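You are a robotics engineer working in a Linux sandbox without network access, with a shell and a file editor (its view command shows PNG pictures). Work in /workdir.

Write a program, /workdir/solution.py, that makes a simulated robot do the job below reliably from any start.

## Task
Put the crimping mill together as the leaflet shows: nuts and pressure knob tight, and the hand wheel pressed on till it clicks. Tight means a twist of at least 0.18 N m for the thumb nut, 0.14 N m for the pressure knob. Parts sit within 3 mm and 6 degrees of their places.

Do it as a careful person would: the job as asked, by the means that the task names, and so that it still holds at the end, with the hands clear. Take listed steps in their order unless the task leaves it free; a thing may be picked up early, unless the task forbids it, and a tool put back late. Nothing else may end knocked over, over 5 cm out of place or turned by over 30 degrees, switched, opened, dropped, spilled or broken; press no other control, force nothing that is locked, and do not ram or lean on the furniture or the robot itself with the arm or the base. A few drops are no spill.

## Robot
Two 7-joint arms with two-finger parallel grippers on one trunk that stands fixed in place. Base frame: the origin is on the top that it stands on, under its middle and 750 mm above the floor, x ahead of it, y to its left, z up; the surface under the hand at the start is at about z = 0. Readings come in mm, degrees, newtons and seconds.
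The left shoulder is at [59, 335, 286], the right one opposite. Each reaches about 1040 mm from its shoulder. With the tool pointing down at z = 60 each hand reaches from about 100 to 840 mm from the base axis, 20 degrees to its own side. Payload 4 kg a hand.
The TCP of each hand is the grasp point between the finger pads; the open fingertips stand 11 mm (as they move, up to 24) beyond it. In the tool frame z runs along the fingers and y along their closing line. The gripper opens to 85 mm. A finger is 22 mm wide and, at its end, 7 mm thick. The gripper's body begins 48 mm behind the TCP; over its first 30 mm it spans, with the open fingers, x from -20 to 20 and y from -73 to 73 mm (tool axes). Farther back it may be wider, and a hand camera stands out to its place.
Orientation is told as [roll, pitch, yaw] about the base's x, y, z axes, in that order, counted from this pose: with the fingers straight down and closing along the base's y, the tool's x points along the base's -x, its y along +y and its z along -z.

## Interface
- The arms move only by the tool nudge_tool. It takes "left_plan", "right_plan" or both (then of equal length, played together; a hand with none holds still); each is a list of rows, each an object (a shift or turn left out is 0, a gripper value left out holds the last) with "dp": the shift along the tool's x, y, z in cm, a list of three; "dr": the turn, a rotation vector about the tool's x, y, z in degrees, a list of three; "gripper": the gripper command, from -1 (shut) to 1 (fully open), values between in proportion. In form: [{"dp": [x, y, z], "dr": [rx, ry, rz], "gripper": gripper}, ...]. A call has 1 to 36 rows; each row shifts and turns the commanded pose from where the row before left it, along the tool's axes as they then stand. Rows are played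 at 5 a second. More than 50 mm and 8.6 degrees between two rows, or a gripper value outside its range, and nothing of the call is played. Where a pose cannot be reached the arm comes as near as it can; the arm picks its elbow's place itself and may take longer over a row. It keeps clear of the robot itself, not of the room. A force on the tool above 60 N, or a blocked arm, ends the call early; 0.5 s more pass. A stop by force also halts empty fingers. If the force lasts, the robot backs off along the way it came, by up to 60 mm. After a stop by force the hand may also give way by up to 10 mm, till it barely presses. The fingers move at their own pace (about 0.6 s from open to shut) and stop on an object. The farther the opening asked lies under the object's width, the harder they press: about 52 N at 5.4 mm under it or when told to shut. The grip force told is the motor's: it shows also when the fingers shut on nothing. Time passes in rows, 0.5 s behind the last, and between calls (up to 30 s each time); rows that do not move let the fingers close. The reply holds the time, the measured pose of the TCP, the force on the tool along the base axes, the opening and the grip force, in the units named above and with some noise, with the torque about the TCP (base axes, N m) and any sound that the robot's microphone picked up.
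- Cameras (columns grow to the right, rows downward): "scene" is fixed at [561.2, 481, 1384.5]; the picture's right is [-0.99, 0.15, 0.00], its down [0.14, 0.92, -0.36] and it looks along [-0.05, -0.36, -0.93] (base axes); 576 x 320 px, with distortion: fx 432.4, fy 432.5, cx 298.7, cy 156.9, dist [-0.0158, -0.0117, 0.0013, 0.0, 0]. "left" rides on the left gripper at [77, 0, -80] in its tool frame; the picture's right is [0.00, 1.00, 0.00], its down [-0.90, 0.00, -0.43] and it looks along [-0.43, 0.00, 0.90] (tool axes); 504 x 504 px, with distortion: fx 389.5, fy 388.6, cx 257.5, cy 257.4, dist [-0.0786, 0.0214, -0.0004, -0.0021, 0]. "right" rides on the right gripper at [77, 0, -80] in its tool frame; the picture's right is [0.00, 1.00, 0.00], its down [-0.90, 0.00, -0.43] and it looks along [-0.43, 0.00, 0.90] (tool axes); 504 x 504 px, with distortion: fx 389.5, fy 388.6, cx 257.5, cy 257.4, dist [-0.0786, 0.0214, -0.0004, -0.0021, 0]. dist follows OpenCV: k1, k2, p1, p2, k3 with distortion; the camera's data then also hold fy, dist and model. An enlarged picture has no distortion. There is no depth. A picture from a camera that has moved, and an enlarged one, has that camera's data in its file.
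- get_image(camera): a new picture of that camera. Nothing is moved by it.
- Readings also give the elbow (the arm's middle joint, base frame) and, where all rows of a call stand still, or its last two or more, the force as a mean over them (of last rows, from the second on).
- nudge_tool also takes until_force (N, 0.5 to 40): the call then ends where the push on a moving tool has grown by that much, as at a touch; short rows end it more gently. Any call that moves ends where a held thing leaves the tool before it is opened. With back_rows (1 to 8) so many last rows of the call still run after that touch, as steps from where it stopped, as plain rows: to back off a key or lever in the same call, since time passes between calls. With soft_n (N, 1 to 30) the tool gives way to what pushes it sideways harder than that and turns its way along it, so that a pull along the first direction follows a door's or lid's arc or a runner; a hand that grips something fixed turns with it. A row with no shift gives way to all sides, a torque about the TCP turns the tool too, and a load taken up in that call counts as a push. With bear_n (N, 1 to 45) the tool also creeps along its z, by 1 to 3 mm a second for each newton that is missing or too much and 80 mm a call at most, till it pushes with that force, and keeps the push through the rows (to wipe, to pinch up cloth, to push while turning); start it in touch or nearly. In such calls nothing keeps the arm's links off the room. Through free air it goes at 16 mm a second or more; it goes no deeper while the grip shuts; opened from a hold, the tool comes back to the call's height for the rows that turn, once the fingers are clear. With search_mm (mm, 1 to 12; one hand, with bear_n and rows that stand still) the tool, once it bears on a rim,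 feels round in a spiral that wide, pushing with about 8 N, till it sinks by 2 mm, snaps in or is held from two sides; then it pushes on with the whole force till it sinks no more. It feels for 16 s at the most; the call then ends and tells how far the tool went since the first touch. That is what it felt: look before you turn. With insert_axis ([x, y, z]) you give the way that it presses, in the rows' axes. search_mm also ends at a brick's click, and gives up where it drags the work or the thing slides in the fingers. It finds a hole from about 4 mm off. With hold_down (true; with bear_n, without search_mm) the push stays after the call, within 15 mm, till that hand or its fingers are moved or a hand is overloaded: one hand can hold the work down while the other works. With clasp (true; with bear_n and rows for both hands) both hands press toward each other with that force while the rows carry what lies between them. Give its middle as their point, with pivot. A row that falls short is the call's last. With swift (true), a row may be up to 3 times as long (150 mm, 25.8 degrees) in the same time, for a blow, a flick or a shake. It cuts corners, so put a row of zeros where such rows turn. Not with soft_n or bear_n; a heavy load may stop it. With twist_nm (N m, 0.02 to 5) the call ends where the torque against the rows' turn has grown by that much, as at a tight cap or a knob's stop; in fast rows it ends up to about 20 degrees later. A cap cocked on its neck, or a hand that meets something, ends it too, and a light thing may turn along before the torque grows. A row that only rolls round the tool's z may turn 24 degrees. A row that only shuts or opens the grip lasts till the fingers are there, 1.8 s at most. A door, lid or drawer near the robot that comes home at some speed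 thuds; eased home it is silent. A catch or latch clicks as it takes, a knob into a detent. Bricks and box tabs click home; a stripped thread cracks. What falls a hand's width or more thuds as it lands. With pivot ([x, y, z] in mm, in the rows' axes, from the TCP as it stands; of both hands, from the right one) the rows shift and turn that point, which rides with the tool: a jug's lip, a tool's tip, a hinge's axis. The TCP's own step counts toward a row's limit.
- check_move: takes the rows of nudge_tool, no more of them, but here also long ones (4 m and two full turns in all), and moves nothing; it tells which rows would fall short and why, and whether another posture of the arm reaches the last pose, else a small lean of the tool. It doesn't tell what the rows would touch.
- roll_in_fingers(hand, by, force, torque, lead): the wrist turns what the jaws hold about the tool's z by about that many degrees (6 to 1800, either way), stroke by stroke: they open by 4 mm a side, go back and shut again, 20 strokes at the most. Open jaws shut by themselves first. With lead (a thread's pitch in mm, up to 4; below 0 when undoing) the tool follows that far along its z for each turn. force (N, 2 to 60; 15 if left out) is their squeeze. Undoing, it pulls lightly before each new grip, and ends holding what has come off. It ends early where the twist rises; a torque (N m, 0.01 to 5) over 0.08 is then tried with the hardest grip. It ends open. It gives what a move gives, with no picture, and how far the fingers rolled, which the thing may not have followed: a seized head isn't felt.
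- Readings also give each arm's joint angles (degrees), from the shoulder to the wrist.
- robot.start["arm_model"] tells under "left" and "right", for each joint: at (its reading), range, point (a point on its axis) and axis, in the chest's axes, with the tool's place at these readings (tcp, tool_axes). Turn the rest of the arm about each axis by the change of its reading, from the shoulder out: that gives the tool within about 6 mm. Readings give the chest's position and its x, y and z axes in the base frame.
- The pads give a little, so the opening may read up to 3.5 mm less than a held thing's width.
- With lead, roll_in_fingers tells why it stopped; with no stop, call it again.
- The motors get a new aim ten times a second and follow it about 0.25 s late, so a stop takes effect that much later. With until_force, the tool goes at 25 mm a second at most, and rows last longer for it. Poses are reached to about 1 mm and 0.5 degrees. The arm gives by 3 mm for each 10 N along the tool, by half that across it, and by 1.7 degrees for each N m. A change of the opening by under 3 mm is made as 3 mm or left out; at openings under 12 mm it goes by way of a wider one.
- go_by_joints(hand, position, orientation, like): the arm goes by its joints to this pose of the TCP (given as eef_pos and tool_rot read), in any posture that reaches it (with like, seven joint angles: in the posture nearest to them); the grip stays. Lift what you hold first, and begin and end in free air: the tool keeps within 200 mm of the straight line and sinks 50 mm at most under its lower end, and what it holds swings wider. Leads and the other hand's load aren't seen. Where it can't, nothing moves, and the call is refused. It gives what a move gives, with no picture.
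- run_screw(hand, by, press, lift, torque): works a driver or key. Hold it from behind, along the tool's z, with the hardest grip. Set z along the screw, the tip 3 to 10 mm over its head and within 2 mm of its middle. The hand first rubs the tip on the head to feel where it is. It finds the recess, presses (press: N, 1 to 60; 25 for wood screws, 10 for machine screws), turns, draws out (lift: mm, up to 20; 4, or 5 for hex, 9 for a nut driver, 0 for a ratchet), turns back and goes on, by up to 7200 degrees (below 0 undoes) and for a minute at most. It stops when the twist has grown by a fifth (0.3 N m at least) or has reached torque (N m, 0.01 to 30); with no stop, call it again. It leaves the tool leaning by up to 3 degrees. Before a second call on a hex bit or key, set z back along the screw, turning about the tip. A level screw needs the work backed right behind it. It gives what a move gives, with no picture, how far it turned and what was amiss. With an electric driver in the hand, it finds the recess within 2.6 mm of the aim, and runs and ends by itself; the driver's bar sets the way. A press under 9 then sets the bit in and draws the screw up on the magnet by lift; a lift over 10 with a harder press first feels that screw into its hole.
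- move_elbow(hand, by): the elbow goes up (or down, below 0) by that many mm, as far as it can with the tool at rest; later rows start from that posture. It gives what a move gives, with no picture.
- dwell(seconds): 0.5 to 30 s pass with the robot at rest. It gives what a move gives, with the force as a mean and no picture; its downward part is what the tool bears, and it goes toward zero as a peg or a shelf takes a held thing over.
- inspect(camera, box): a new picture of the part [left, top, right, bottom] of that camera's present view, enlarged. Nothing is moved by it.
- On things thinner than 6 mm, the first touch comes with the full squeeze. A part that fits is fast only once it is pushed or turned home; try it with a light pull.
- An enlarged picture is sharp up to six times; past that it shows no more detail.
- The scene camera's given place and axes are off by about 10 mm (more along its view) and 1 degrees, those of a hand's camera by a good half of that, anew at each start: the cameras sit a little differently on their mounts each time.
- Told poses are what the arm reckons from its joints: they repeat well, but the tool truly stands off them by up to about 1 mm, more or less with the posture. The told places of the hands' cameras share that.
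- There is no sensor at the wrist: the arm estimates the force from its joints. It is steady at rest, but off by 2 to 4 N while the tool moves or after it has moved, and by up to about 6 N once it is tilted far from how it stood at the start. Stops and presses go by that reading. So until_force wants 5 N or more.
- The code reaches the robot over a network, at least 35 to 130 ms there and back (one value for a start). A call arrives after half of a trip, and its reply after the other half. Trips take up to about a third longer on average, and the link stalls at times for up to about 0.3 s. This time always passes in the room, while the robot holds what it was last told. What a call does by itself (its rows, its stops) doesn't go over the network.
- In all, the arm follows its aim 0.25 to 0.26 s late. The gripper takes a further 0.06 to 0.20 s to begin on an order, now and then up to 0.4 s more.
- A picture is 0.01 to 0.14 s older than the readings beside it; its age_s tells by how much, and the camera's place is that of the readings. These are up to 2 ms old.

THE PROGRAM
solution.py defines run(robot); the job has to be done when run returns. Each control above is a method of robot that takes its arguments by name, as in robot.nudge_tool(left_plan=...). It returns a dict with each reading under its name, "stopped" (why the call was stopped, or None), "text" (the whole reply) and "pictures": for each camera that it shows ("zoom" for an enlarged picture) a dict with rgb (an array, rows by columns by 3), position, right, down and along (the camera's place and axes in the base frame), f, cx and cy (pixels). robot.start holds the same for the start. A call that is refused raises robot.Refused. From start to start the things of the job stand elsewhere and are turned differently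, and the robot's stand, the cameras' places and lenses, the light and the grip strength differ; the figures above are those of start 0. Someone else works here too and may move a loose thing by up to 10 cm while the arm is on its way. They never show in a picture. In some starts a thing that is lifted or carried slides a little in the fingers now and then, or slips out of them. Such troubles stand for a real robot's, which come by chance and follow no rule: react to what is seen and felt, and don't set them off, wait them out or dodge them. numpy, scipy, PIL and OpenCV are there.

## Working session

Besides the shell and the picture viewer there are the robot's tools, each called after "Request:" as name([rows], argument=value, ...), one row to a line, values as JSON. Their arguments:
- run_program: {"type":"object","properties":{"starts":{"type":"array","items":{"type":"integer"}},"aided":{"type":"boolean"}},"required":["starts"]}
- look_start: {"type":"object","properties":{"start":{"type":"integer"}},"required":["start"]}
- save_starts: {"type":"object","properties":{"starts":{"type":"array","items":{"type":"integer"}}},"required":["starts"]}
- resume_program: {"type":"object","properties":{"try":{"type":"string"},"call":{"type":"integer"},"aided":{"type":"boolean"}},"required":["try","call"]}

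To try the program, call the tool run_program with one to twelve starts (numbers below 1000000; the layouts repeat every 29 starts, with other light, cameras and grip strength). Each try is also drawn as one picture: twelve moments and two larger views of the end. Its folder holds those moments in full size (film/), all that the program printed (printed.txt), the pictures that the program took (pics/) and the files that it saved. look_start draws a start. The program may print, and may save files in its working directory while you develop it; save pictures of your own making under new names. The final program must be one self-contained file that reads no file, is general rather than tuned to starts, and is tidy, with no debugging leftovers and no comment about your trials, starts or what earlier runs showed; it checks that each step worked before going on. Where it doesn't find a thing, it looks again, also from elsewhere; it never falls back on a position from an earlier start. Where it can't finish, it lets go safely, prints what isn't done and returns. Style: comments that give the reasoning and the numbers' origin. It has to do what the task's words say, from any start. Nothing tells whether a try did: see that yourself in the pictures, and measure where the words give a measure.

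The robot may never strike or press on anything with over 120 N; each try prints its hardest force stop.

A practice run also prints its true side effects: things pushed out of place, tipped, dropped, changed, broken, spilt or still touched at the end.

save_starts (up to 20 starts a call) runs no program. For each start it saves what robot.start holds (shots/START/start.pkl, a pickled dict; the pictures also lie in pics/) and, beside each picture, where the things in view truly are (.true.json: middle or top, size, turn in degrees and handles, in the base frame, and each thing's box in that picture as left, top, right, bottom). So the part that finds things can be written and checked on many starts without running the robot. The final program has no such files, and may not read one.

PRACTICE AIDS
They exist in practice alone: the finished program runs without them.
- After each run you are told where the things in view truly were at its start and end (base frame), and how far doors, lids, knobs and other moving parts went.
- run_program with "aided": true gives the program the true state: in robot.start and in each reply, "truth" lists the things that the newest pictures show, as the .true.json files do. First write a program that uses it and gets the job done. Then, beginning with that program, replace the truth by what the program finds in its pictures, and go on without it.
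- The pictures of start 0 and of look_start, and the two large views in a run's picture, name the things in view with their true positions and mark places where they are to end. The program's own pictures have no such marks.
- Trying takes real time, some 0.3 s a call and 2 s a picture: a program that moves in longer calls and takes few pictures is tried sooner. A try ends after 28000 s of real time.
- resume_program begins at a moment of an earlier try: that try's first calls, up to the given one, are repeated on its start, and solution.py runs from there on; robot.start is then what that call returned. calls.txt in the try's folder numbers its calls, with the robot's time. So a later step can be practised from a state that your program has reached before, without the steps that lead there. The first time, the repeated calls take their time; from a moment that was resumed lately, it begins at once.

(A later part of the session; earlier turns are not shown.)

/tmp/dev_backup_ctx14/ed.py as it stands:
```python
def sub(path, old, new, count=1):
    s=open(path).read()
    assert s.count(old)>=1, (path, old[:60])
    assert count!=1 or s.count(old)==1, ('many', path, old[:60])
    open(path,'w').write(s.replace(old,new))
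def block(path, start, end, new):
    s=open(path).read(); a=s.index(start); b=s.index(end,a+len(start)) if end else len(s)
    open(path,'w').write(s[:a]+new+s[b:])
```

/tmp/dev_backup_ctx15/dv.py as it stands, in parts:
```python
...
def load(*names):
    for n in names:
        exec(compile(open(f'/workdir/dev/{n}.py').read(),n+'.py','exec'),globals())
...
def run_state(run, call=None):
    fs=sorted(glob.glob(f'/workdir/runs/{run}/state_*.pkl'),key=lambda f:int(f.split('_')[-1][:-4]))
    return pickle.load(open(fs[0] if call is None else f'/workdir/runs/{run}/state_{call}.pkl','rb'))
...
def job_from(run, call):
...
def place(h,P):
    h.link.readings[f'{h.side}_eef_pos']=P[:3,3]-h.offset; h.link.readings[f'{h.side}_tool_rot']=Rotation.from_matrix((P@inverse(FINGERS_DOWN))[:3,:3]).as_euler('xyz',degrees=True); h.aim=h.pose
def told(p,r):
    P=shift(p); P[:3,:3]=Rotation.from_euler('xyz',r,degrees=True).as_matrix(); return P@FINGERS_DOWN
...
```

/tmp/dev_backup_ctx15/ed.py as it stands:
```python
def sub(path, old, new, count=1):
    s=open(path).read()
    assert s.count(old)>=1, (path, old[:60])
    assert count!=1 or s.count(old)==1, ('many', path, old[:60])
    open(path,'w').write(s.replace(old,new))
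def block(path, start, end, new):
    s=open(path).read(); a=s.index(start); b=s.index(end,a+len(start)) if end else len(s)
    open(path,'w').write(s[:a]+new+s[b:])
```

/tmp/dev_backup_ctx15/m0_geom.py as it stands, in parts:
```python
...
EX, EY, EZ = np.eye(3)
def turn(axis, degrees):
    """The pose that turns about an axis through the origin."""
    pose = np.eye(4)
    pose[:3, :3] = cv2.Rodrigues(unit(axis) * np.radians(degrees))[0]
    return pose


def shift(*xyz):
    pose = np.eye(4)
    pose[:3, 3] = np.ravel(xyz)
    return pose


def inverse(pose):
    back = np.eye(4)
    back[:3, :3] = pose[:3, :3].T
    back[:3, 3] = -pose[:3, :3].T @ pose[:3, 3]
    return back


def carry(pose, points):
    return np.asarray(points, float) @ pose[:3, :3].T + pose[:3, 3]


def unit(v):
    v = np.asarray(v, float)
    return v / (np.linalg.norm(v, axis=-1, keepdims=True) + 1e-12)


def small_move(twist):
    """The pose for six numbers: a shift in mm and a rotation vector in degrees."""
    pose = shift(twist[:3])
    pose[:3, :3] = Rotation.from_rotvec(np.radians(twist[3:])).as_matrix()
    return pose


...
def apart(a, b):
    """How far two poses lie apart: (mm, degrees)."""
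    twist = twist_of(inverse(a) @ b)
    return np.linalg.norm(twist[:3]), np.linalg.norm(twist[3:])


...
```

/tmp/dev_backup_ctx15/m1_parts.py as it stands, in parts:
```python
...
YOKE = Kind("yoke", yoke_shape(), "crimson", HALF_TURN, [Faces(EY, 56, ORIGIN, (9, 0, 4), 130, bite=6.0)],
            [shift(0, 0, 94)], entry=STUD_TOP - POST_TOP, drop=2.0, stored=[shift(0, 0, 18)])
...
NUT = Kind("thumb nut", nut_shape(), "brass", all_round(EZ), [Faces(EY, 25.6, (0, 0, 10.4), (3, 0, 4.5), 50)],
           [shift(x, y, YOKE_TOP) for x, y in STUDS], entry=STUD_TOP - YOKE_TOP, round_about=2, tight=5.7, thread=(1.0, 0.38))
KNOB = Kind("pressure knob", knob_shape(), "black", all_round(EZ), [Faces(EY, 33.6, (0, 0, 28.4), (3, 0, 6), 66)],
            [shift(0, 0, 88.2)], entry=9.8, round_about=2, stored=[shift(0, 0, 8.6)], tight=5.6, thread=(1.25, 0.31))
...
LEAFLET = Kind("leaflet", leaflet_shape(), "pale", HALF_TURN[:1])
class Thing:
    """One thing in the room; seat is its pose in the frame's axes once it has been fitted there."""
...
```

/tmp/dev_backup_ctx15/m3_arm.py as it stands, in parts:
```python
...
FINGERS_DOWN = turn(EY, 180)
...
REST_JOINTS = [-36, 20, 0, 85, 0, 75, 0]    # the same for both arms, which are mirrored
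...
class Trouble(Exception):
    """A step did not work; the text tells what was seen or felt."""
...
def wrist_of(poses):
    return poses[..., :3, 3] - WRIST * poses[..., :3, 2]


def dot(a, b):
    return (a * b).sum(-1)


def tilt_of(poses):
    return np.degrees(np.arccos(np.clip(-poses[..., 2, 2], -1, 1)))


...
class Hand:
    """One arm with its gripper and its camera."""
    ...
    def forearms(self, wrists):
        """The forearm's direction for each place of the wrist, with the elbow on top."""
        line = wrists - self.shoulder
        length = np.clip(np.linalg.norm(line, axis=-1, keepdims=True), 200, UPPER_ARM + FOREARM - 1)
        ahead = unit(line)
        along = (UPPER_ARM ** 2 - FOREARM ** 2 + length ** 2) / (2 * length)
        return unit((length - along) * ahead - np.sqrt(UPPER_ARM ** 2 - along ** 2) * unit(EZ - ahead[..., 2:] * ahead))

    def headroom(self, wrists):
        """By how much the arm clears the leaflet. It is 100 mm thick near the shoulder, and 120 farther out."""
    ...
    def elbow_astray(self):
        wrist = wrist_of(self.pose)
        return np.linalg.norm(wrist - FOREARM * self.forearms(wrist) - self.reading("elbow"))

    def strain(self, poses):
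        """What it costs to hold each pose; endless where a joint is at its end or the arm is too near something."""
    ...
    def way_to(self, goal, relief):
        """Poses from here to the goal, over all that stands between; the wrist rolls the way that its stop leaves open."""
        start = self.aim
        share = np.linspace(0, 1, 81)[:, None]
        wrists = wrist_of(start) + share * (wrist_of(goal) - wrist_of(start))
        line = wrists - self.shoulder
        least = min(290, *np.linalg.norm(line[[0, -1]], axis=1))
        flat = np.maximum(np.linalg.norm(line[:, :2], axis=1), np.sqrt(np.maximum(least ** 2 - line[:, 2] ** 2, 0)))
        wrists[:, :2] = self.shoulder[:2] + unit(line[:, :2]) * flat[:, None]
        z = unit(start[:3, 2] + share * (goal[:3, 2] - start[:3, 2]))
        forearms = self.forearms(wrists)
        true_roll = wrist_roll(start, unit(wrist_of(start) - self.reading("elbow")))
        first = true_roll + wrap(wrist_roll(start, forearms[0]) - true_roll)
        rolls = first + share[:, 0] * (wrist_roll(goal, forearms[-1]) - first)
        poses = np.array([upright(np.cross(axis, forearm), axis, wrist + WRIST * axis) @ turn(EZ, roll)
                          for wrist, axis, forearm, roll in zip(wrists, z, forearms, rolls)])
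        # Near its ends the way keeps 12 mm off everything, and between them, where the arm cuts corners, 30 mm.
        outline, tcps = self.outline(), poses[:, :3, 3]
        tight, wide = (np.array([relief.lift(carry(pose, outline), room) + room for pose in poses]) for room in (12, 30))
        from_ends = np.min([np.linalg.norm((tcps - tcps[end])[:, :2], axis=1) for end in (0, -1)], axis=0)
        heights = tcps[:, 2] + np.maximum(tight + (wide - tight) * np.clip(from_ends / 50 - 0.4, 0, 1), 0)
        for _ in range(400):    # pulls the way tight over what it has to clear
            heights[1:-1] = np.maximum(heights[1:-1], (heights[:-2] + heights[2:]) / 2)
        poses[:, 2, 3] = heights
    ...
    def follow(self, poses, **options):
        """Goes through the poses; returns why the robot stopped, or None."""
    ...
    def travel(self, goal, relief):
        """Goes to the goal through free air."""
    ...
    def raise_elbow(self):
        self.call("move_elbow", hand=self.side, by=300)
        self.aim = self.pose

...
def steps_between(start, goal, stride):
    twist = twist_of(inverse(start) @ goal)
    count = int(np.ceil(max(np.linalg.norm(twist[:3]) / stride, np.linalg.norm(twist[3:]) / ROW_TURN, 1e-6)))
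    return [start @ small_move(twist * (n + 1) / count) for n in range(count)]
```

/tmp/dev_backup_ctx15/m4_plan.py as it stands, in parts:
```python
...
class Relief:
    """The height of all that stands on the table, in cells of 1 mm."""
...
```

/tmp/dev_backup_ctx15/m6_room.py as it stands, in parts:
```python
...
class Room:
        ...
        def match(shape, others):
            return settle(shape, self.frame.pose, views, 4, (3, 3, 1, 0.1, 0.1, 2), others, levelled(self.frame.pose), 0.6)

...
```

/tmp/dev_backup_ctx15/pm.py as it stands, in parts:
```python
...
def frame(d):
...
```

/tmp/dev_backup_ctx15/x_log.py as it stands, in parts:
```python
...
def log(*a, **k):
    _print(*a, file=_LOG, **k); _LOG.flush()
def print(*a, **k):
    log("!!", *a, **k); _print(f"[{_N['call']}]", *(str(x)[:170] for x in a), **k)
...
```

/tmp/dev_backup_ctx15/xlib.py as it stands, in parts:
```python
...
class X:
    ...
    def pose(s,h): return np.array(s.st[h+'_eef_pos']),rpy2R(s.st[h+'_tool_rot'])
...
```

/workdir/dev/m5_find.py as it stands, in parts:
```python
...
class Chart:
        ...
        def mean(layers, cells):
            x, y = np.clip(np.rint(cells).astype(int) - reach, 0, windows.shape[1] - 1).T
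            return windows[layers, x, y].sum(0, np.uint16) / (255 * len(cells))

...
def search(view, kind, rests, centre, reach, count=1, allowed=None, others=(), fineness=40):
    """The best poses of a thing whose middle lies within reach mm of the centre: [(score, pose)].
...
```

```bash
cd /workdir/dev; export OMP_NUM_THREADS=1; cat > t12.py <<'EOF'
from dv import *
import re,os
# true clearance of the upper arm from the leaflet at the ends of long calls, and calls that fell short
for run in sorted(os.path.basename(d) for d in glob.glob('/workdir/runs/03[4-7]_start*')):
    try: st=run_state(run)
    except Exception: continue
    L=st['leaflet'][1]; board,half=LEAFLET.shape.boxes[0]; back=inverse(L@board)
    out=[];short=[];fwd=[]
    for l in open(f'/workdir/runs/{run}/log.txt'):
        m=re.match(r'\s+#(\d+) .* nudge_ (.) n=(\d+).* p=(\[.*?\]) r=(\[.*?\]) ',l)
        if m and 'out of reach' in l: short.append((int(m[1]),re.search(r'row \d+: ([^(;]*)',l)[1][:22] if re.search(r'row \d+: ([^(;]*)',l) else ''))
        j=re.search(r' j=(\[.*?\])',l)
        if not(m and j): continue
        side='left' if m[2]=='l' else 'right'; am=st['arm_model'][side]; q=eval(j[1])
        T=np.eye(4); pts=[]
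        for k in range(7):
            pts.append(carry(T,am['point'][k]))
            T=T@shift(am['point'][k])@turn(am['axis'][k],q[k]-am['at'][k])@shift(-np.array(am['point'][k]))
        c=np.array(st['readings']['chest position']); P=told(eval(m[4]),eval(m[5]))
        sh=c+(*am['point'][0][:2],am['point'][1][2]); wr=wrist_of(P)
        el=c+pts[3]
        s,e,w=(carry(back,p) for p in (sh,el,wr))
        axis=[(s+a*(e-s),50 if a<.4 else 60) for a in np.arange(.15,1,.07)]+[(e+a*(w-e),60) for a in np.arange(0,1,.15)]
        out.append((round(min(np.linalg.norm(p-np.clip(p,-half,half))-r for p,r in axis)),int(m[1]),q[2],q[5]))
    print(run,sorted(out)[:3],'minj6',min(o[3] for o in out),'short',short[:6])
EOF
python3 t12.py
```

```text
034_start156 [(29, 157, -12, 66), (29, 276, -4, 67), (31, 352, 13, 63)] minj6 30 short []
034_start157 [(24, 174, -12, 69), (26, 471, 5, 75), (29, 198, 12, 67)] minj6 18 short []
034_start158 [(47, 658, -1, 32), (51, 244, -9, 82), (52, 634, 15, 26)] minj6 26 short []
034_start163 [(27, 162, 9, 60), (35, 562, 11, 39), (37, 211, 14, 50)] minj6 24 short []
034_start165 [(6, 406, -13, 67), (13, 215, 11, 62), (19, 638, -13, 72)] minj6 17 short []
034_start166 [(11, 237, -6, 76), (23, 184, 18, 66), (23, 363, -6, 64)] minj6 18 short []
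034_start168 [(34, 190, 48, 60), (36, 199, 16, 61), (39, 255, -12, 59)] minj6 25 short []
034_start169 [(23, 140, 13, 72), (27, 537, 1, 45), (31, 581, -8, 52)] minj6 23 short []
035_start148 [(37, 348, 11, 58), (38, 622, -7, 55), (40, 299, -8, 63)] minj6 24 short [(787, 'joint 4 at its end ')]
035_start162 [(29, 210, 17, 51), (33, 163, -10, 73), (35, 465, 14, 68)] minj6 11 short [(633, 'joint 1, 6 at its end '), (634, 'joint 1, 6 at its end '), (636, 'joint 1, 6 at its end '), (638, 'joint 1, 6 at its end '), (642, 'joint 1, 6 at its end '), (643, 'joint 1, 6 at its end ')]
035_start170 [(9, 163, 55, 36), (29, 167, 4, 58), (38, 633, 16, 85)] minj6 24 short []
035_start171 [(17, 154, 55, 17), (24, 164, 8, 38), (28, 412, -7, 60)] minj6 12 short []
035_start172 [(19, 326, -2, 68), (22, 403, 2, 63), (24, 189, 7, 54)] minj6 28 short []
035_start173 [(32, 315, 18, 63), (33, 384, -10, 61), (39, 306, 19, 68)] minj6 17 short []
035_start194 [(10, 221, 18, 62), (16, 485, -11, 75), (28, 150, 16, 63)] minj6 -96 short [(251, 'joint 5, 7 at its end '), (252, 'joint 5, 7 at its end '), (257, 'joint 5, 7 at its end ')]
036_start174 [(12, 198, -10, 49), (23, 321, -6, 68), (23, 389, 16, 69)] minj6 25 short []
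036_start175 [(24, 160, 43, 41), (25, 171, 16, 53), (35, 235, -7, 47)] minj6 23 short []
036_start176 [(25, 202, -10, 64), (31, 296, -11, 67), (31, 570, 20, 73)] minj6 13 short [(618, 'the arm would meet the')]
036_start178 [(11, 552, -8, 81), (16, 405, 21, 74), (17, 673, 8, 76)] minj6 15 short [(41, 'joint 1 at its end '), (43, 'joint 1 at its end '), (45, 'joint 1 at its end ')]
036_start179 [(61, 169, 38, 83), (63, 56, 36, 79), (63, 631, 1, 87)] minj6 17 short []
036_start180 [(29, 483, 15, 74), (42, 114, 3, 68), (44, 242, 3, 61)] minj6 26 short []
036_start181 [(15, 303, 0, 57), (31, 371, -13, 57), (35, 184, -14, 69)] minj6 11 short [(630, 'the arm would meet the'), (631, 'the arm would meet the'), (633, 'the arm would meet the')]
036_start182 [(11, 731, 20, 118), (51, 199, -18, 61), (55, 720, 20, 104)] minj6 26 short [(731, 'joint 6 at its end ')]
037_start183 [(29, 409, 7, 69), (32, 336, 11, 60), (36, 138, 8, 57)] minj6 23 short []
037_start184 [(24, 393, 15, 75), (40, 314, 14, 58), (44, 153, 11, 54)] minj6 24 short []
037_start188 [(25, 268, 6, 68), (25, 588, 5, 77), (30, 191, -105, 68)] minj6 22 short [(191, 'joint 7 at its end ')]
037_start189 [(14, 535, -3, 77), (26, 500, 4, 67), (30, 570, -3, 48)] minj6 1 short []
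037_start190 [(19, 155, -18, 72), (19, 497, -2, 70), (26, 386, -2, 53)] minj6 22 short [(571, 'joint 1 at its end ')]
037_start193 [(-13, 678, -128, 118), (18, 273, 12, 72), (22, 319, -10, 75)] minj6 15 short [(676, 'joint 6, 7 at its end '), (678, 'joint 6, 7 at its end ')]
037_start195 [(7, 336, 24, 78), (24, 221, 17, 65), (25, 492, -6, 64)] minj6 2 short []
037_start196 [(37, 205, 13, 91), (42, 208, -32, 53), (47, 199, 13, 94)] minj6 0 short []
```

```bash
cd /workdir/runs; f(){ grep -B$3 -A$4 -E "^      #$2 " $1/log.txt | cut -c1-330 | sed 's/F=.*w=/w=/' ; echo; }; f 037_start188 191 6 4; f 037_start190 571 5 3; f 036_start182 731 4 3;  f 036_start181 630 4 3; f 036_start176 618 3 3; f 035_start162 633 4 3; f 036_start178 41 3 3
```

```text
      #185 t=373.7 real=6.5 nudge_ r n=1  p=[555.6, -394.9, 74.5] r=[0.2, 44.9, 122.2] w=46.8 g=0.1 
      #186 t=374.8 real=0.8 nudge_ r n=2  p=[555.3, -393.6, 66.3] r=[0.6, 45.4, 122.5] w=46.8 g=0.1 
      #187 t=377.3 real=2.0 nudge_ r n=10 {'until_force': 8} p=[555.5, -394.0, 31.7] r=[0.6, 45.3, 122.5] w=46.8 g=0.1  j=[27, 51, 13, 116, 86, 34, -159]
      #188 t=379.0 real=2.3 nudge_ r n=1  p=[555.5, -394.0, 31.9] r=[0.6, 45.4, 122.5] w=38.0 g=48.5 
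      #189 t=380.9 real=2.6 nudge_ r n=7  p=[555.1, -393.6, 70.9] r=[0.6, 45.4, 122.5] w=38.0 g=48.8 
      #190 t=388.9 real=9.0 nudge_ r n=36  p=[617.3, -345.6, 89.1] r=[22.4, -17.0, -42.0] w=38.0 g=48.4  j=[-37, 46, -46, 110, 77, 22, 80]
      #191 t=392.8 real=4.6 nudge_ r n=17  p=[618.1, -316.4, 70.2] r=[9.9, -38.1, 36.1] w=38.0 g=48.7 ['right hand out of reach, approached as far as the arm can: row 14 (row 14: joint 7 at its end (1 is at the shoulder); short by 5.0 mm and 6.0 degrees)'] j=[-56, 101, -105, 102, 92, 68, 
      #192 t=393.8 real=1.0 move_e r n=0 {'by': 300} p=[618.1, -316.8, 70.1] r=[10.0, -38.1, 36.0] w=38.0 g=48.7 ['right hand out of reach, approached as far as the arm can: row 1']
      #193 t=401.6 real=9.1 nudge_ r n=36  p=[617.4, -317.5, 60.1] r=[13.4, 39.7, -104.3] w=38.0 g=48.8  j=[-58, 99, -100, 101, 87, 61, 31]
      #194 t=409.4 real=9.5 nudge_ r n=36  p=[616.0, -319.1, 51.7] r=[-34.0, -30.5, 111.9] w=38.0 g=48.9  j=[-60, 96, -92, 99, 77, 52, -110]
      #195 t=412.3 real=3.4 nudge_ r n=11  p=[615.6, -319.5, 49.8] r=[0.0, -45.0, 60.0] w=38.0 g=48.2  j=[-60, 93, -88, 98, 72, 47, -149]

      #567 t=1351.7 real=1.5 nudge_ l n=6  p=[468.2, -10.0, 169.4] r=[0.2, -0.2, 65.1] w=48.7 g=0.0 
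      #568 t=1352.9 real=0.9 nudge_ l n=1  p=[468.2, -10.1, 169.4] r=[0.2, -0.2, 65.1] w=84.9 g=0.0 
   frame True sup 0.93 n 296 moved [ 0.03 -0.15  0.14  0.03  0.02  0.01]
   seat pressure knob off [-1.19 -0.02  0.7   0.54  1.61 -0.  ] 5 [(0.88, 304, 88.5), (0.86, 306, 88.6), (0.78, 304, 90.3)]
== hand wheel at call 570 t 1352.9 real 3113 cpu 319
      #571 t=1359.2 real=5.6 nudge_ l n=24  p=[421.8, 590.2, 365.7] r=[0.2, -0.1, -145.1] w=84.9 g=0.0 ['left hand out of reach, approached as far as the arm can: row 23 (row 23: joint 1 at its end (1 is at the shoulder); short by 5.0 mm and 1.0 degrees)'] j=[-176, -43, -84, 72, -45, 107
      #572 t=1366.1 real=6.0 go_by_ l n=0 {'position': [420.1, 595.0, 365.9], 'orientation': [0, 0, np.float64(-144.00000000021606)], 'like': [-36, 20, 0, 85, 0, 75, 0]} p=[420.3, 595.3, 365.8] r=[-0.2, 0.0, -144.0] w=84.9 g=0.1 
      #573 t=1367.0 real=0.8 move_e l n=0 {'by': 300} p=[420.1, 595.3, 366.1] r=[-0.2, 0.0, -144.0] w=84.9 g=0.0 ['left hand out of reach, approached as far as the arm can: row 1']
      #574 t=1374.8 real=7.2 nudge_ r n=36  p=[142.3, 109.2, 181.4] r=[14.9, -10.1, -52.2] w=85.2 g=0.1  j=[60, 34, -48, 100, 47, 67, 2]

   frame True sup 0.99 n 120 moved [ 0.02 -0.19  0.01 -0.03 -0.02  0.13]
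      #729 t=1857.4 real=10.0 nudge_ l n=6 {'until_force': 8} p=[443.2, -34.5, 48.2] r=[-30.3, 9.0, -151.1] w=45.9 g=47.4 
   inserted [ 0.44  0.33 -0.38  0.06  0.05 -0.07]
      #730 t=1858.4 real=3.6 nudge_ l n=1  p=[443.9, -34.3, 48.8] r=[-30.3, 9.0, -151.1] w=49.7 g=0.1 
      #731 t=1861.5 real=2.6 nudge_ l n=13  p=[471.6, -74.7, 134.6] r=[-30.3, 8.9, -151.1] w=49.7 g=0.0 ['left hand out of reach, approached as far as the arm can: row 12 (row 12: joint 6 at its end (1 is at the shoulder); short by 8.0 mm and 0.0 degrees)'] j=[53, 74, 20, 16, -3, 118, -7
      #732 t=1862.7 real=1.1 nudge_ l n=1  p=[471.4, -74.8, 134.6] r=[-30.3, 8.9, -151.1] w=85.3 g=0.1 
   frame True sup 0.95 n 268 moved [ 0.74 -0.54 -0.55 -0.02 -0.01  0.05]
   seat hand wheel off [-0.02  0.02  0.72  0.17  0.34 -0.58] 35 [(0.81, 320, 33.7), (0.73, 318, 33.6), (0.72, 318, 35.9)]

   read pressure knob merit 0.30 at [101.9 236.1  19.7] tilt 76
   read pressure knob merit 0.40 at [108.6 241.1  19.4] tilt 67
      #624 t=1368.2 real=6.6 nudge_ l n=13  p=[-28.8, 243.5, 325.0] r=[1.6, 15.0, -40.0] w=84.6 g=0.0  j=[-142, -53, 30, 123, 16, 93, 28]
      #625 t=1370.3 real=1.5 move_e l n=0 {'by': 300} p=[-28.7, 243.7, 325.0] r=[1.5, 14.9, -40.0] w=84.6 g=0.0 ['left hand out of reach, approached as far as the arm can: row 1']
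      #630 t=1373.9 real=3.0 nudge_ l n=36  p=[54.8, 309.4, 382.3] r=[11.5, 4.4, 24.0] w=84.6 g=0.0 ["left hand out of reach, approached as far as the arm can: row 13 (row 13: the arm would meet the robot's body; short by 7.0 mm and 7.0 degrees)"] j=[-175, -51, 13, 115, 1, 107, -19]
      #631 t=1374.7 real=0.8 nudge_ l n=27  p=[54.6, 309.3, 382.3] r=[11.5, 4.3, 24.0] w=84.6 g=0.1 ["left hand out of reach, approached as far as the arm can: row 1 (row 1: the arm would meet the robot's body; short by 15.0 mm and 8.0 degrees)"] j=[-175, -51, 13, 115, 1, 107, -19]
      #632 t=1375.7 real=0.7 nudge_ l n=2  p=[54.6, 309.3, 382.3] r=[11.5, 4.4, 23.9] w=84.6 g=0.1 
      #633 t=1376.5 real=0.8 nudge_ l n=15  p=[54.6, 309.3, 382.3] r=[11.5, 4.4, 23.9] w=84.6 g=0.0 ["left hand out of reach, approached as far as the arm can: row 1 (row 1: the arm would meet the robot's body; short by 33.0 mm and 0.0 degrees)"] j=[-175, -51, 13, 115, 1, 107, -19]

   seat hand wheel off [ 0.62  0.47  0.31 12.38 -0.38  1.05] 35 [(0.87, 546, 33.7), (0.84, 548, 33.7), (0.81, 546, 33.7)]
   press plan right cost 4.1 lean 36 aside 40 tq 8.3 crank [-0.    1.   -0.05] way [-0.94 -0.34 -0.  ] tcp [366.32 -45.6   43.23]
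      #617 t=1508.2 real=3.1 nudge_ r n=1  p=[413.7, -102.3, 141.0] r=[30.4, -8.8, 14.1] w=36.4 g=0.1 
      #618 t=1512.8 real=5.0 nudge_ r n=34  p=[399.2, -69.8, 150.5] r=[18.3, -24.4, -29.6] w=36.4 g=0.1 ["right hand out of reach, approached as far as the arm can: row 18 (row 18: the arm would meet the robot's body; short by 3.0 mm and 7.0 degrees)"] j=[108, 52, 94, 131, -78, 43, -175]
      #619 t=1513.7 real=0.8 move_e r n=0 {'by': 300} p=[399.1, -70.0, 150.3] r=[18.2, -24.3, -29.6] w=36.4 g=0.0 ['right hand out of reach, approached as far as the arm can: row 1']
      #620 t=1521.5 real=7.4 nudge_ r n=36  p=[380.6, -63.2, 139.6] r=[0.9, 38.6, 173.5] w=36.4 g=0.1  j=[112, 42, 69, 130, -19, 13, -46]
      #621 t=1529.3 real=7.5 nudge_ r n=36  p=[353.7, -56.7, 168.4] r=[-5.5, -48.3, -11.9] w=36.4 g=0.0  j=[106, 34, 39, 123, 46, 40, 55]

      #627 t=991.7 real=2.4 nudge_ l n=10  p=[-97.4, 247.3, 310.9] r=[-18.4, 24.1, 96.2] w=85.3 g=0.0  j=[82, -29, -70, 115, 2, 83, -68]
      #628 t=993.5 real=1.4 move_e l n=0 {'by': 300} p=[-97.3, 247.1, 311.1] r=[-18.4, 24.1, 96.3] w=85.3 g=0.1 ['left hand out of reach, approached as far as the arm can: row 1']
   read thumb nut merit 0.80 at [ 21.9 186.    7.8] tilt 0
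   sought thumb nut
      #633 t=1005.5 real=9.7 nudge_ l n=36  p=[180.2, 440.7, 283.5] r=[-3.6, -6.9, -82.4] w=85.3 g=0.0 ['left hand out of reach, approached as far as the arm can: row 32 (row 32: joint 1, 6 at its end (1 is at the shoulder); short by 8.0 mm and 2.0 degree'] j=[175, -67, -31, 122, -24, 11
      #634 t=1006.3 real=0.5 nudge_ l n=14  p=[180.3, 440.0, 279.9] r=[-3.6, -7.0, -84.1] w=85.3 g=0.1 ['left hand out of reach, approached as far as the arm can: row 1 (row 1: joint 1, 6 at its end (1 is at the shoulder); short by 12.0 mm and 5.0 degrees'] j=[175, -67, -31, 122, -24, 117
      #635 t=1007.2 real=0.5 move_e l n=0 {'by': 300} p=[180.3, 440.1, 280.0] r=[-3.6, -7.0, -84.1] w=85.3 g=0.0 ['left hand out of reach, approached as far as the arm can: row 1']
      #636 t=1008.6 real=1.0 nudge_ l n=13  p=[186.0, 430.0, 232.6] r=[-5.1, -6.9, -104.8] w=85.3 g=0.1 ['left hand out of reach, approached as far as the arm can: row 4 (row 4: joint 1, 6 at its end (1 is at the shoulder); short by 16.0 mm and 7.0 degrees'] j=[175, -77, -28, 129, -25, 118

   leaflet fit [ 283.61 -164.42   -0.05    0.02   -0.02  130.72] 0.8065682419876196
      #38 t=65.4 real=3.9 nudge_ r n=12  p=[427.5, -143.5, 227.2] r=[5.6, 29.5, -78.3] w=85.1 g=0.0  j=[133, -33, 108, 113, 4, 46, 79]
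      #39 t=67.3 real=1.6 move_e r n=0 {'by': 300} p=[427.6, -143.4, 227.4] r=[5.7, 29.5, -78.3] w=85.1 g=0.1 ['right hand out of reach, approached as far as the arm can: row 1']
      #41 t=69.8 real=2.1 nudge_ r n=9  p=[418.3, -49.3, 204.0] r=[-1.6, -2.4, -57.3] w=85.1 g=0.2 ['right hand out of reach, approached as far as the arm can: row 6 (row 6: joint 1 at its end (1 is at the shoulder); short by 9.0 mm and 3.0 degrees)']
      #42 t=70.8 real=0.8 move_e r n=0 {'by': 300} p=[417.6, -49.4, 204.4] r=[-1.7, -2.5, -57.3] w=85.1 g=0.1 ['right hand out of reach, approached as far as the arm can: row 1']
      #43 t=71.6 real=0.9 nudge_ r n=3  p=[417.7, -49.4, 204.2] r=[-1.7, -2.5, -57.3] w=85.1 g=0.0 ['right hand out of reach, approached as far as the arm can: row 1 (row 1: joint 1 at its end (1 is at the shoulder); short by 24.0 mm and 8.0 degrees)']
      #44 t=72.6 real=0.8 move_e r n=0 {'by': 300} p=[417.7, -49.4, 204.3] r=[-1.7, -2.5, -57.3] w=85.1 g=0.0 ['right hand out of reach, approached as far as the arm can: row 1']
```

```bash
cd /workdir/dev; export OMP_NUM_THREADS=1; cat > ik.py <<'EOF'
from dv import *
import re,os
class Arm:
    def __init__(s,st,side):
        am=st['arm_model'][side]; c=np.array(st['readings']['chest position'])
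        s.at=np.array(am['at'],float); s.pt=np.array(am['point'],float)+c; s.ax=unit(np.array(am['axis'],float)); s.rng=np.array(am['range'],float)
        s.T0=shift(np.array(am['tcp'])+c); M=np.array(am['tool_axes']).T; U,_,V=np.linalg.svd(M); s.T0[:3,:3]=U@V
    def fk(s,q):
        T=np.eye(4); P=[];A=[]
        for k in range(7):
            P.append(T[:3,:3]@s.pt[k]+T[:3,3]); A.append(T[:3,:3]@s.ax[k])
            R=np.eye(4); R[:3,:3]=cv2.Rodrigues(s.ax[k]*np.radians(q[k]-s.at[k]))[0]; R[:3,3]=s.pt[k]-R[:3,:3]@s.pt[k]
            T=T@R
        return T@s.T0,np.array(P),np.array(A)
    def step(s,q,G,w=None,it=4,lam=0.02):
        w=np.ones(7) if w is None else w
        for _ in range(it):
            T,P,A=s.fk(q)
            e=np.r_[(G[:3,3]-T[:3,3])/1000,cv2.Rodrigues(G[:3,:3]@T[:3,:3].T)[0].ravel()]
            J=np.c_[np.cross(A,T[:3,3]-P)/1000,A].T*w
            dq=w*(J.T@np.linalg.solve(J@J.T+lam**2*np.eye(6),e))
            q=np.clip(q+np.degrees(dq),s.rng[:,0],s.rng[:,1])
        return q
def calls(run):
    out=[]
    for l in open(f'/workdir/runs/{run}/log.txt'):
        m=re.match(r'\s+#(\d+) t=\S+ real=\S+ (\w+) (.) n=(\d+)(.*) p=(\[.*?\]) r=(\[.*?\]) F',l)
        if m:
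            j=re.search(r' j=(\[.*?\])',l)
            out.append(dict(n=int(m[1]),kind=m[2],side='left' if m[3]=='l' else 'right',rows=int(m[4]),opt=m[5].strip(),pose=told(eval(m[6]),eval(m[7])),j=np.array(eval(j[1]),float) if j else None,short='out of reach' in l))
    return out
EOF
cat > t13.py <<'EOF'
from ik import *
st=run_state('037_start193'); print({k:np.round(v,1).tolist() for k,v in st['arm_model']['right'].items()})
errs=[]
for run in ('037_start193','037_start188'):
    st=run_state(run); call=min(int(f.split('_')[-1][:-4]) for f in glob.glob(f'/workdir/runs/{run}/state_*.pkl')); job=job_from(run,call); rel=Relief([job.stand,job.leaflet,job.frame])
    for h in job.hands:
        arm=Arm(st,h.side); h.offset=np.zeros(3); q=None; last=None
        for c in [c for c in calls(run) if c['side']==h.side and c['n']>call]:
            if q is not None and c['kind']=='nudge_':
                place(h,last); h.link.readings[f'{h.side}_elbow']=arm.fk(q)[1][3]
                way=h.way_to(c['pose'],rel) if c['rows']>9 and not c['opt'] else steps_between(last,c['pose'],20)
                q0=q.copy()
                for G in way: q=arm.step(q,G)
                if c['j'] is not None and c['rows']<36 and not c['opt'] and not c['short'] and lastrows<36:
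                    errs.append(np.abs(q-c['j']).max()); 
                    if len(errs)<25: print(c['n'],c['rows'],len(way),q0.round(),'->',q.round(),c['j'])
            else: q=None
            if c['j'] is not None: q=c['j']
            last=c['pose']; lastrows=c['rows']
print(np.percentile(errs,(25,50,75,90)),len(errs))
EOF
python3 t13.py
```

```text
Traceback (most recent call last):
  File "/workdir/dev/t13.py", line 2, in <module>
    st=run_state('037_start193'); print({k:np.round(v,1).tolist() for k,v in st['arm_model']['right'].items()})
                                           ~~~~~~~~^^^^^
numpy._core._exceptions._UFuncOutputCastingError: Cannot cast ufunc 'multiply' output from dtype('float64') to dtype('bool') with casting rule 'same_kind'
```

```bash
cd /workdir/dev; export OMP_NUM_THREADS=1; sed -i "s/print({k:np.round(v,1).tolist() for k,v in st\['arm_model'\]\['right'\].items()})/print(st['arm_model']['right'])/" t13.py; python3 t13.py
```

```text
{'at': [-36.96, 38.52, -77.93, 93.26, 38.2, 79.85, 134.47], 'range': [[-175.0, 175.0], [-126.0, 126.0], [-175.0, 175.0], [2.0, 145.0], [-175.0, 175.0], [-117.0, 117.0], [-175.0, 175.0]], 'point': [[60.0, -330.0, -128.3], [56.8, -334.3, 0.0], [157.6, -418.2, 164.6], [259.2, -493.0, 333.1], [399.8, -342.4, 300.6], [472.7, -267.8, 282.2], [472.8, -267.5, 114.7]], 'axis': [[0.0, 0.0, 1.0], [0.6013, 0.799, 0.0], [-0.4976, 0.3745, -0.7824], [-0.4856, 0.6272, 0.609], [-0.6893, -0.7031, 0.1745], [-0.7141, 0.7001, 0.0002], [-0.0011, -0.0014, 1.0]], 'slides': [False, False, False, False, False, False, False], 'tcp': [472.9, -267.3, -27.3], 'tool_axes': [[-1.0, -0.0006, -0.0011], [-0.0006, 1.0, 0.0014], [0.0011, 0.0014, -1.0]]}
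578 17 16 [  19.   17.  -10.  127.   12.   65. -137.] -> [-22.  43. -33. 132.  19.  53. -30.] [-22.  43. -33. 132.  19.  53. -30.]
586 16 15 [  0.  39.  -2. 132.  -0.  49.  -2.] -> [ 13.  34.  -5. 108. -61.  40. -60.] [ 13.  34.  -5. 108. -61.  40. -61.]
596 19 18 [ 14.  32.  -4. 107. -59.  42. -64.] -> [ 36.  37.  -4.  79.   3.  64. -14.] [ 36.  37.  -5.  79.   3.  64. -14.]
626 21 20 [ 20.  46.   6.  66. -30.  85. -68.] -> [-24.  19.  19.  74.  -6.  89.   6.] [-25.  19.  17.  74.  -6.  89.   6.]
732 21 20 [ 30.  26.   3. 105. -34.  42. -96.] -> [-24.  19.  19.  73.  -6.  89.   6.] [-24.  19.  19.  73.  -6.  89.   6.]
118 21 20 [  61.   45.   -2.   79.    2.   56. -105.] -> [ 10.  32. -41.  98.  24.  59.  34.] [ 11.  32. -40.  98.  23.  59.  34.]
170 19 18 [  11.   64.   14.   43.  -26.   70. -114.] -> [ 23.  32. -12.  95.   1.  63. -31.] [ 22.  32. -13.  95.   2.  63. -32.]
227 21 20 [ 12.  64.  -5.  46.  26.  57. 121.] -> [ 41.  41.  15.  80. -19.  79. -18.] [ 41.  41.  15.  80. -19.  79. -18.]
241 13 13 [ 41.  44.  15.  83. -20.  73. -17.] -> [ 4. 55.  3. 59. -3. 66. 67.] [ 4. 55.  2. 59. -2. 66. 66.]
251 14 12 [ 8. 61.  2. 50. -2. 69. 61.] -> [ 51.  38.  18.  89. -14.  55. -25.] [ 52.  38.  20.  88. -15.  56. -24.]
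276 10 8 [ 22.  65.  12.  39. -11.  77. -51.] -> [ 28.  32.   2.  99.  -2.  50. -22.] [ 28.  32.   2.  99.  -1.  50. -23.]
297 21 20 [ 11.  49.  14.  74. -12.  58. -40.] -> [ 19.  34. -23.  92.  15.  57.  47.] [ 19.  34. -23.  92.  15.  57.  47.]
312 12 11 [ 26.  38. -12.  96.  10.  47.  51.] -> [ -0.  57. -10.  55.   8.  69.  77.] [ -1.  57. -10.  55.   9.  69.  77.]
322 14 12 [  2.  67. -10.  34.   9.  79.  78.] -> [ 33.  30.   8. 100.  -5.  50. -19.] [ 33.  30.   9. 100.  -6.  50. -18.]
338 11 10 [ 34.  32.   9. 103.  -5.  45. -20.] -> [  3.  57.   6.  67. -34.  93. -33.] [  4.  57.   6.  67. -34.  93. -33.]
347 25 23 [  1.  65.   7.  59. -33.  94. -31.] -> [  91.   65.   41.   80.   10.   51. -106.] [  91.   65.   40.   80.   12.   51. -107.]
370 10 8 [41. 50. -9. 74.  8. 57.  8.] -> [ 42.  37.   5.  87.  -3.  56. -33.] [ 42.  37.   4.  86.  -3.  56. -33.]
386 11 11 [ 42.  39.   4.  88.  -4.  52. -33.] -> [ 14.  38.  16.  94. -13.  50. -37.] [ 15.  39.  17.  94. -14.  50. -36.]
396 21 20 [  7.  43.  15.  89. -17.  49. -29.] -> [ 21.  34. -20.  92.  13.  56.  48.] [ 20.  34. -20.  92.  13.  56.  48.]
411 13 12 [30. 36. -5. 95.  4. 50. 56.] -> [-12.  26.  -1.  77. -28.  62.  62.] [-12.  26.  -1.  77. -28.  62.  62.]
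431 13 12 [ 43.  23. -10.  81.  17.  68.   2.] -> [ 14.  24.   7. 121.  -5.  36. -17.] [ 16.  24.   8. 121.  -6.  36. -16.]
462 10 8 [15. 57. -7. 57.  6. 66. 26.] -> [ 42.  37.   4.  87.  -2.  56. -34.] [ 42.  37.   4.  87.  -3.  56. -34.]
474 10 9 [ 42.  37.   4.  86.  -3.  57. -34.] -> [  81.   41.   15.   92.  -13.   50. -102.] [  81.   41.   15.   92.  -13.   50. -102.]
483 21 20 [ 75.  40.  15.  97. -13.  45. -95.] -> [ 20.  35. -21.  93.  15.  55.  47.] [ 20.  35. -21.  92.  14.  55.  47.]
[0.56 0.8  1.18 1.87] 72
```

```bash
cd /workdir/dev; export OMP_NUM_THREADS=1; cat >> ik.py <<'EOF'
def lift_elbow(arm,q):
    G=arm.fk(q)[0]
    for _ in range(150):
        T,P,A=arm.fk(q); J=np.c_[np.cross(A,T[:3,3]-P)/1000,A].T
        n=np.linalg.svd(J)[2][-1]; dz=(np.cross(A[:3],P[3]-P[:3])[:,2]*n[:3]).sum()
        if abs(dz)<8: break
        q2=q+3*n*np.sign(dz)
        if (q2<arm.rng[:,0]).any() or (q2>arm.rng[:,1]).any(): break
        q=arm.step(q2,G,it=1)
    return q
def clearance(job,h,el,wr):
    board,half=LEAFLET.shape.boxes[0]; back=inverse(job.leaflet.pose@board)
    s,e,w=(carry(back,p) for p in (h.shoulder,el,wr))
    a=np.arange(.15,1,.07)[:,None]; b=np.arange(0,1,.15)[:,None]
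    p=np.vstack([s+a*(e-s),e+b*(w-e)]); r=np.r_[np.where(a[:,0]<.4,50,60),np.full(len(b),60)]
    return (np.linalg.norm(p-np.clip(p,-half,half),axis=1)-r).min()
class Sim:
    """stands in for the robot behind one Hand"""
    def __init__(s,job,h,arm,q):
        s.job,s.h,s.arm,s.q=job,h,arm,np.array(q,float); s.clear=1e9; s.short=0; s.calls=0; s.rows=0; s.minj6=999; s.low=1e9; s.raises=0; s.maxastray=0
        h.offset=np.zeros(3); s.sync(); h.aim=h.pose; s.cmd=h.pose; h.link.call=s.call
    def sync(s):
        T,P,A=s.arm.fk(s.q); r=s.h.link.readings; side=s.h.side
        r[f'{side}_eef_pos']=T[:3,3]; r[f'{side}_tool_rot']=Rotation.from_matrix((T@inverse(FINGERS_DOWN))[:3,:3]).as_euler('xyz',degrees=True)
        r[f'{side}_elbow']=P[3]; r[f'{side}_joint angles']=s.q
        s.clear=min(s.clear,clearance(s.job,s.h,P[3],wrist_of(T))); s.minj6=min(s.minj6,s.q[5]); s.low=min(s.low,P[3][2]); s.maxastray=max(s.maxastray,s.h.elbow_astray())
        return T
    def call(s,control,**a):
        s.calls+=1
        if control=='move_elbow': s.q=lift_elbow(s.arm,s.q); s.cmd=s.sync(); s.raises+=1
        elif control=='nudge_tool':
            for row in a[s.h.side+'_plan']:
                s.rows+=1
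                s.cmd=s.cmd@small_move(np.r_[10*np.array(row.get('dp',[0,0,0])),row.get('dr',[0,0,0])])
                s.q=s.arm.step(s.q,s.cmd,it=3); T=s.sync(); d,an=apart(T,s.cmd)
                if d>8 or an>5: s.short+=1; s.cmd=T; break
        else: raise Trouble(control)
        return {'stopped':None}
EOF
cat > t14.py <<'EOF'
# collects travel moves (run, side, start q, goal) from the logs
from ik import *
moves=[]
for run in sorted(os.path.basename(d) for d in glob.glob('/workdir/runs/03[4-7]_start*')):
    try: st=run_state(run)
    except Exception: continue
    call=min(int(f.split('_')[-1][:-4]) for f in glob.glob(f'/workdir/runs/{run}/state_*.pkl'))
    for side in ('left','right'):
        arm=Arm(st,side); q=None; last=None; begin=None
        for c in [c for c in calls(run) if c['side']==side]:
            plain=c['kind']=='nudge_' and not c['opt']
            if q is not None:
                if plain and (c['rows']>5 or begin is not None) and begin is None: begin=q.copy()
                if c['kind']=='move_e': q=lift_elbow(arm,q)
                elif c['kind']=='go_by_': q=arm.step(np.array(REST_JOINTS,float),c['pose'],it=20)
                elif c['j'] is None:
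                    for G in steps_between(last,c['pose'],40): q=arm.step(q,G,it=2)
            if c['j'] is not None: q=arm.step(c['j'],c['pose'],it=3)
            if begin is not None and c['rows']<36 and not c['short']:
                if c['n']>call and plain: moves.append((run,call,side,c['n'],begin,c['pose']))
                begin=None
            last=c['pose']
pickle.dump(moves,open('/tmp/moves.pkl','wb')); print(len(moves))
EOF
time python3 t14.py
cat > t15.py <<'EOF'
from ik import *
import multiprocessing as mp
moves=pickle.load(open('/tmp/moves.pkl','rb'))
mode=sys.argv[1]
for f in sys.argv[2:]: exec(open(f).read(),sys.modules['dv'].__dict__)
def one(run):
    mine=[m for m in moves if m[0]==run]; job=job_from(run,mine[0][1]); st=run_state(run)
    mill=[Thing(kind,job.frame.pose@seat) for kind in (YOKE,NUT,KNOB) for seat in kind.seats]
    rel=Relief([job.stand,job.leaflet,job.frame]); out=[]; rng=np.random.default_rng(int(run.split('start')[1]))
    for h in job.hands:
        arm=Arm(st,h.side); ms=[m for m in mine if m[2]==h.side and np.isfinite(h.strain(m[5]))]
        if mode=='log': pairs=[(m[3],m[4],m[5]) for m in ms if max(apart(arm.fk(m[4])[0],m[5]))>60]
        else:
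            w=np.array([1+tilt_of(m[5])/8 for m in ms]); w/=w.sum()
            pairs=[((ms[a][3],ms[b][3]),ms[a][4],ms[b][5]) for a,b in zip(rng.choice(len(ms),len(ms)//4),rng.choice(len(ms),len(ms)//4,p=w))]
        for n,q,G in pairs:
            if q[5]<5 or abs(q[0])>130: continue
            h.link.readings[f'{h.side}_width']=40
            s=Sim(job,h,arm,q); c0=s.clear
            if not np.isfinite(h.strain(h.pose)): continue
            try: h.travel(G,rel); ok=1
            except Trouble as t: ok=0
            out.append((run,h.side,n,ok,s.short,round(s.clear),round(c0),round(s.minj6),round(s.low),s.calls,s.rows,s.raises,round(s.maxastray),round(float(h.headroom(wrist_of(G))))))
    return out
if __name__=='__main__':
    with mp.Pool(2) as p: out=sum(p.map(one,sorted({m[0] for m in moves})),[])
    a=np.array([o[3:] for o in out],float)
    print('n',len(a),'failed',(a[:,0]==0).sum(),'short',(a[:,1]>0).sum(),'clear<0',(a[:,2]<0).sum(),'<-10',(a[:,2]<-10).sum(),'<5',(a[:,2]<5).sum(),'j6<8',(a[:,4]<8).sum(),'elbow<300',(a[:,5]<300).sum(),'calls',a[:,6].mean().round(2),'rows',a[:,7].mean().round(1),'raises',a[:,8].mean().round(2),'astray>200',(a[:,9]>200).sum())
    for o in sorted(out,key=lambda o:o[5])[:8]: print(o)
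    for o in [o for o in out if o[4]][:12]: print('short',o)
EOF
time python3 t15.py log; time python3 t15.py rand
```

```text
3379
n 2067 failed 1 short 3 clear<0 2 <-10 2 <5 2 j6<8 6 elbow<300 2 calls 1.19 rows 17.0 raises 0.15 astray>200 32
('034_start156', 'right', 564, 1, 0, -39, -39, 53, 256, 3, 42, 1, 456, 75)
('034_start156', 'right', 568, 1, 0, -30, -30, 88, 279, 3, 68, 1, 459, 96)
('036_start174', 'right', 192, 1, 0, 8, 41, 52, 390, 1, 6, 0, 29, 7)
('035_start170', 'right', 163, 1, 0, 9, 55, 36, 441, 2, 12, 1, 193, 40)
('035_start194', 'right', 239, 1, 0, 11, 56, -103, 420, 3, 42, 1, 270, 49)
('036_start181', 'right', 297, 1, 0, 13, 40, 70, 403, 1, 5, 0, 18, 14)
('037_start195', 'right', 339, 1, 0, 13, 13, 40, 420, 1, 21, 0, 42, 72)
('034_start165', 'right', 409, 1, 0, 14, 14, 61, 408, 2, 22, 1, 67, 53)
short ('035_start162', 'left', 640, 0, 1, 346, 362, 88, 361, 7, 42, 3, 574, 353)
short ('036_start176', 'right', 622, 1, 1, 68, 90, 3, 542, 5, 105, 1, 157, 64)
short ('037_start188', 'right', 195, 1, 1, 43, 60, 15, 352, 7, 132, 2, 353, 50)
n 819 failed 2 short 4 clear<0 0 <-10 0 <5 0 j6<8 6 elbow<300 1 calls 1.35 rows 18.3 raises 0.23 astray>200 17
('036_start174', 'right', (405, 192), 1, 0, 8, 62, 47, 393, 3, 20, 0, 14, 7)
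('036_start174', 'right', (405, 192), 1, 0, 8, 62, 47, 393, 3, 20, 0, 14, 7)
('034_start165', 'right', (212, 402), 1, 0, 13, 39, 49, 408, 4, 23, 0, 14, 13)
('034_start166', 'right', (623, 239), 1, 0, 15, 91, 68, 422, 3, 26, 1, 52, 15)
('036_start178', 'right', (555, 413), 1, 0, 15, 15, 69, 407, 1, 21, 0, 70, 61)
('034_start168', 'right', (221, 190), 1, 0, 17, 41, 61, 412, 3, 42, 1, 217, 40)
('037_start190', 'right', (157, 376), 1, 0, 19, 19, 52, 424, 2, 16, 1, 51, 59)
('037_start193', 'right', (322, 715), 1, 0, 19, 27, 55, 449, 2, 11, 1, 156, 50)
short ('035_start194', 'left', (531, 274), 1, 2, 36, 36, 29, 486, 6, 81, 2, 262, 404)
short ('035_start194', 'left', (531, 274), 1, 2, 36, 36, 29, 486, 6, 81, 2, 262, 404)
short ('037_start190', 'left', (551, 664), 0, 3, 187, 187, 46, 581, 6, 31, 3, 159, 418)
short ('037_start195', 'left', (248, 741), 0, 4, 126, 428, -19, 520, 8, 74, 3, 201, 64)
real	0m13.292s
user	0m13.149s
sys	0m0.093s

real	1m15.605s
user	2m27.073s
sys	0m0.523s

real	0m32.568s
user	1m2.371s
sys	0m0.504s
```

```bash
cd /workdir/dev; export OMP_NUM_THREADS=1
python3 - <<'EOF'
s=open('t15.py').read()
s=s.replace("""        else:
            w=np""","""        elif mode=='hard':
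            ws=np.array([(tilt_of(arm.fk(m[4])[0])>20)+.03 for m in ms]); wg=np.array([(tilt_of(m[5])>20)+.03 for m in ms])
            idx=sorted(set(zip(rng.choice(len(ms),40,p=ws/ws.sum()),rng.choice(len(ms),40,p=wg/wg.sum()))))
            pairs=[((ms[a][3],ms[b][3]),ms[a][4],ms[b][5]) for a,b in idx]
        else:
            w=np""")
s=s.replace("if not np.isfinite(h.strain(h.pose)): continue","if not np.isfinite(h.strain(h.pose)) or c0<0: continue")
s=s.replace("    for o in sorted(out,key=lambda o:o[5])[:8]: print(o)\n    for o in [o for o in out if o[4]][:12]: print('short',o)","    for o in sorted(out,key=lambda o:o[5])[:4]: print(o)\n    for o in [o for o in out if o[4]][:5]: print('short',o)\n    pickle.dump(out,open('/tmp/t15_last.pkl','wb'))")
open('t15.py','w').write(s)
EOF
time python3 t15.py hard
```

```text
n 2082 failed 5 short 33 clear<0 0 <-10 0 <5 2 j6<8 26 elbow<300 5 calls 1.43 rows 19.3 raises 0.28 astray>200 98
('036_start175', 'right', (593, 160), 1, 0, 3, 56, 45, 428, 2, 33, 1, 268, 40)
('036_start175', 'right', (593, 173), 1, 0, 3, 56, 42, 422, 5, 39, 2, 251, 35)
('034_start168', 'right', (249, 201), 1, 0, 5, 83, 24, 384, 2, 28, 1, 263, 43)
('036_start174', 'right', (618, 192), 1, 0, 7, 78, 43, 388, 2, 28, 0, 40, 7)
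short ('034_start158', 'left', (186, 636), 1, 1, 69, 156, 19, 434, 5, 104, 1, 242, 73)
short ('034_start158', 'left', (636, 186), 1, 2, 52, 52, 22, 347, 5, 67, 2, 252, 148)
short ('034_start158', 'left', (636, 541), 1, 2, 52, 52, 12, 579, 4, 64, 1, 163, 178)
short ('034_start158', 'left', (636, 549), 1, 2, 52, 52, 9, 590, 4, 65, 1, 152, 174)
short ('034_start158', 'left', (637, 177), 1, 2, 71, 71, 16, 333, 5, 65, 2, 253, 150)
real	1m18.984s
user	2m32.467s
sys	0m0.516s
```

```bash
cd /workdir/dev; export OMP_NUM_THREADS=1; cat > _e.py <<'EOF'
from ed import *
sub('m3_arm.py', '''        forearms = self.forearms(wrists)
        true_roll =''', '''        forearms = self.forearms(wrists)
        # Near the shoulder the wrist would pass through straight, so the tool leans till it is bent by 30 degrees.
        inward = unit(np.cross(np.cross(EZ, wrists - self.shoulder), forearms))
        bent = dot(z, inward)[:, None]
        z = unit(z + inward * np.maximum(np.minimum(bent[0] + share * (bent[-1] - bent[0]), 0.5) - bent, 0))
        true_roll =''')
EOF
python3 _e.py; python3 t15.py hard
cat > p2.py <<'EOF'
def head_for(self, goal, relief):
    way = np.reshape(self.way_to(goal, relief), (-1, 4, 4))
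    low = self.headroom(wrist_of(way)) < LOWROOM
    done = 0
    while done < len(way):
        count = 5 if low[done:done + LEG].any() else LEG
        if self.elbow_astray() > (40 if count == 5 else ASTRAY):
            self.raise_elbow()
        stopped = self.follow(way[done:done + count])
        done += count
        if stopped:
            raise Trouble(f"the {self.side} hand was stopped on its way: {stopped}")
Hand.head_for = head_for
LOWROOM, LEG, ASTRAY = 40, 12, 90
EOF
python3 t15.py hard p2.py
```

```text
n 2082 failed 0 short 1 clear<0 0 <-10 0 <5 2 j6<8 7 elbow<300 4 calls 1.35 rows 18.4 raises 0.25 astray>200 75
('036_start175', 'right', (593, 160), 1, 0, 3, 56, 45, 428, 2, 33, 1, 268, 40)
('036_start175', 'right', (593, 173), 1, 0, 3, 56, 42, 422, 5, 39, 2, 251, 35)
('034_start168', 'right', (249, 201), 1, 0, 5, 83, 24, 384, 2, 28, 1, 263, 43)
('036_start174', 'right', (618, 192), 1, 0, 7, 78, 43, 388, 2, 28, 0, 40, 7)
short ('035_start162', 'left', (640, 600), 1, 1, 362, 362, 61, 586, 4, 38, 2, 236, 361)
n 2082 failed 0 short 1 clear<0 0 <-10 0 <5 0 j6<8 9 elbow<300 0 calls 2.37 rows 19.3 raises 0.37 astray>200 24
('036_start174', 'right', (618, 192), 1, 0, 7, 78, 43, 388, 4, 30, 0, 40, 7)
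('034_start165', 'right', (285, 400), 1, 0, 8, 42, 30, 402, 3, 8, 1, 70, 13)
('036_start174', 'right', (191, 192), 1, 0, 8, 58, 51, 390, 3, 23, 0, 29, 7)
('036_start174', 'right', (615, 192), 1, 0, 8, 56, 45, 390, 7, 75, 0, 47, 7)
short ('035_start162', 'left', (640, 600), 1, 2, 362, 362, 62, 587, 6, 34, 3, 237, 361)
```

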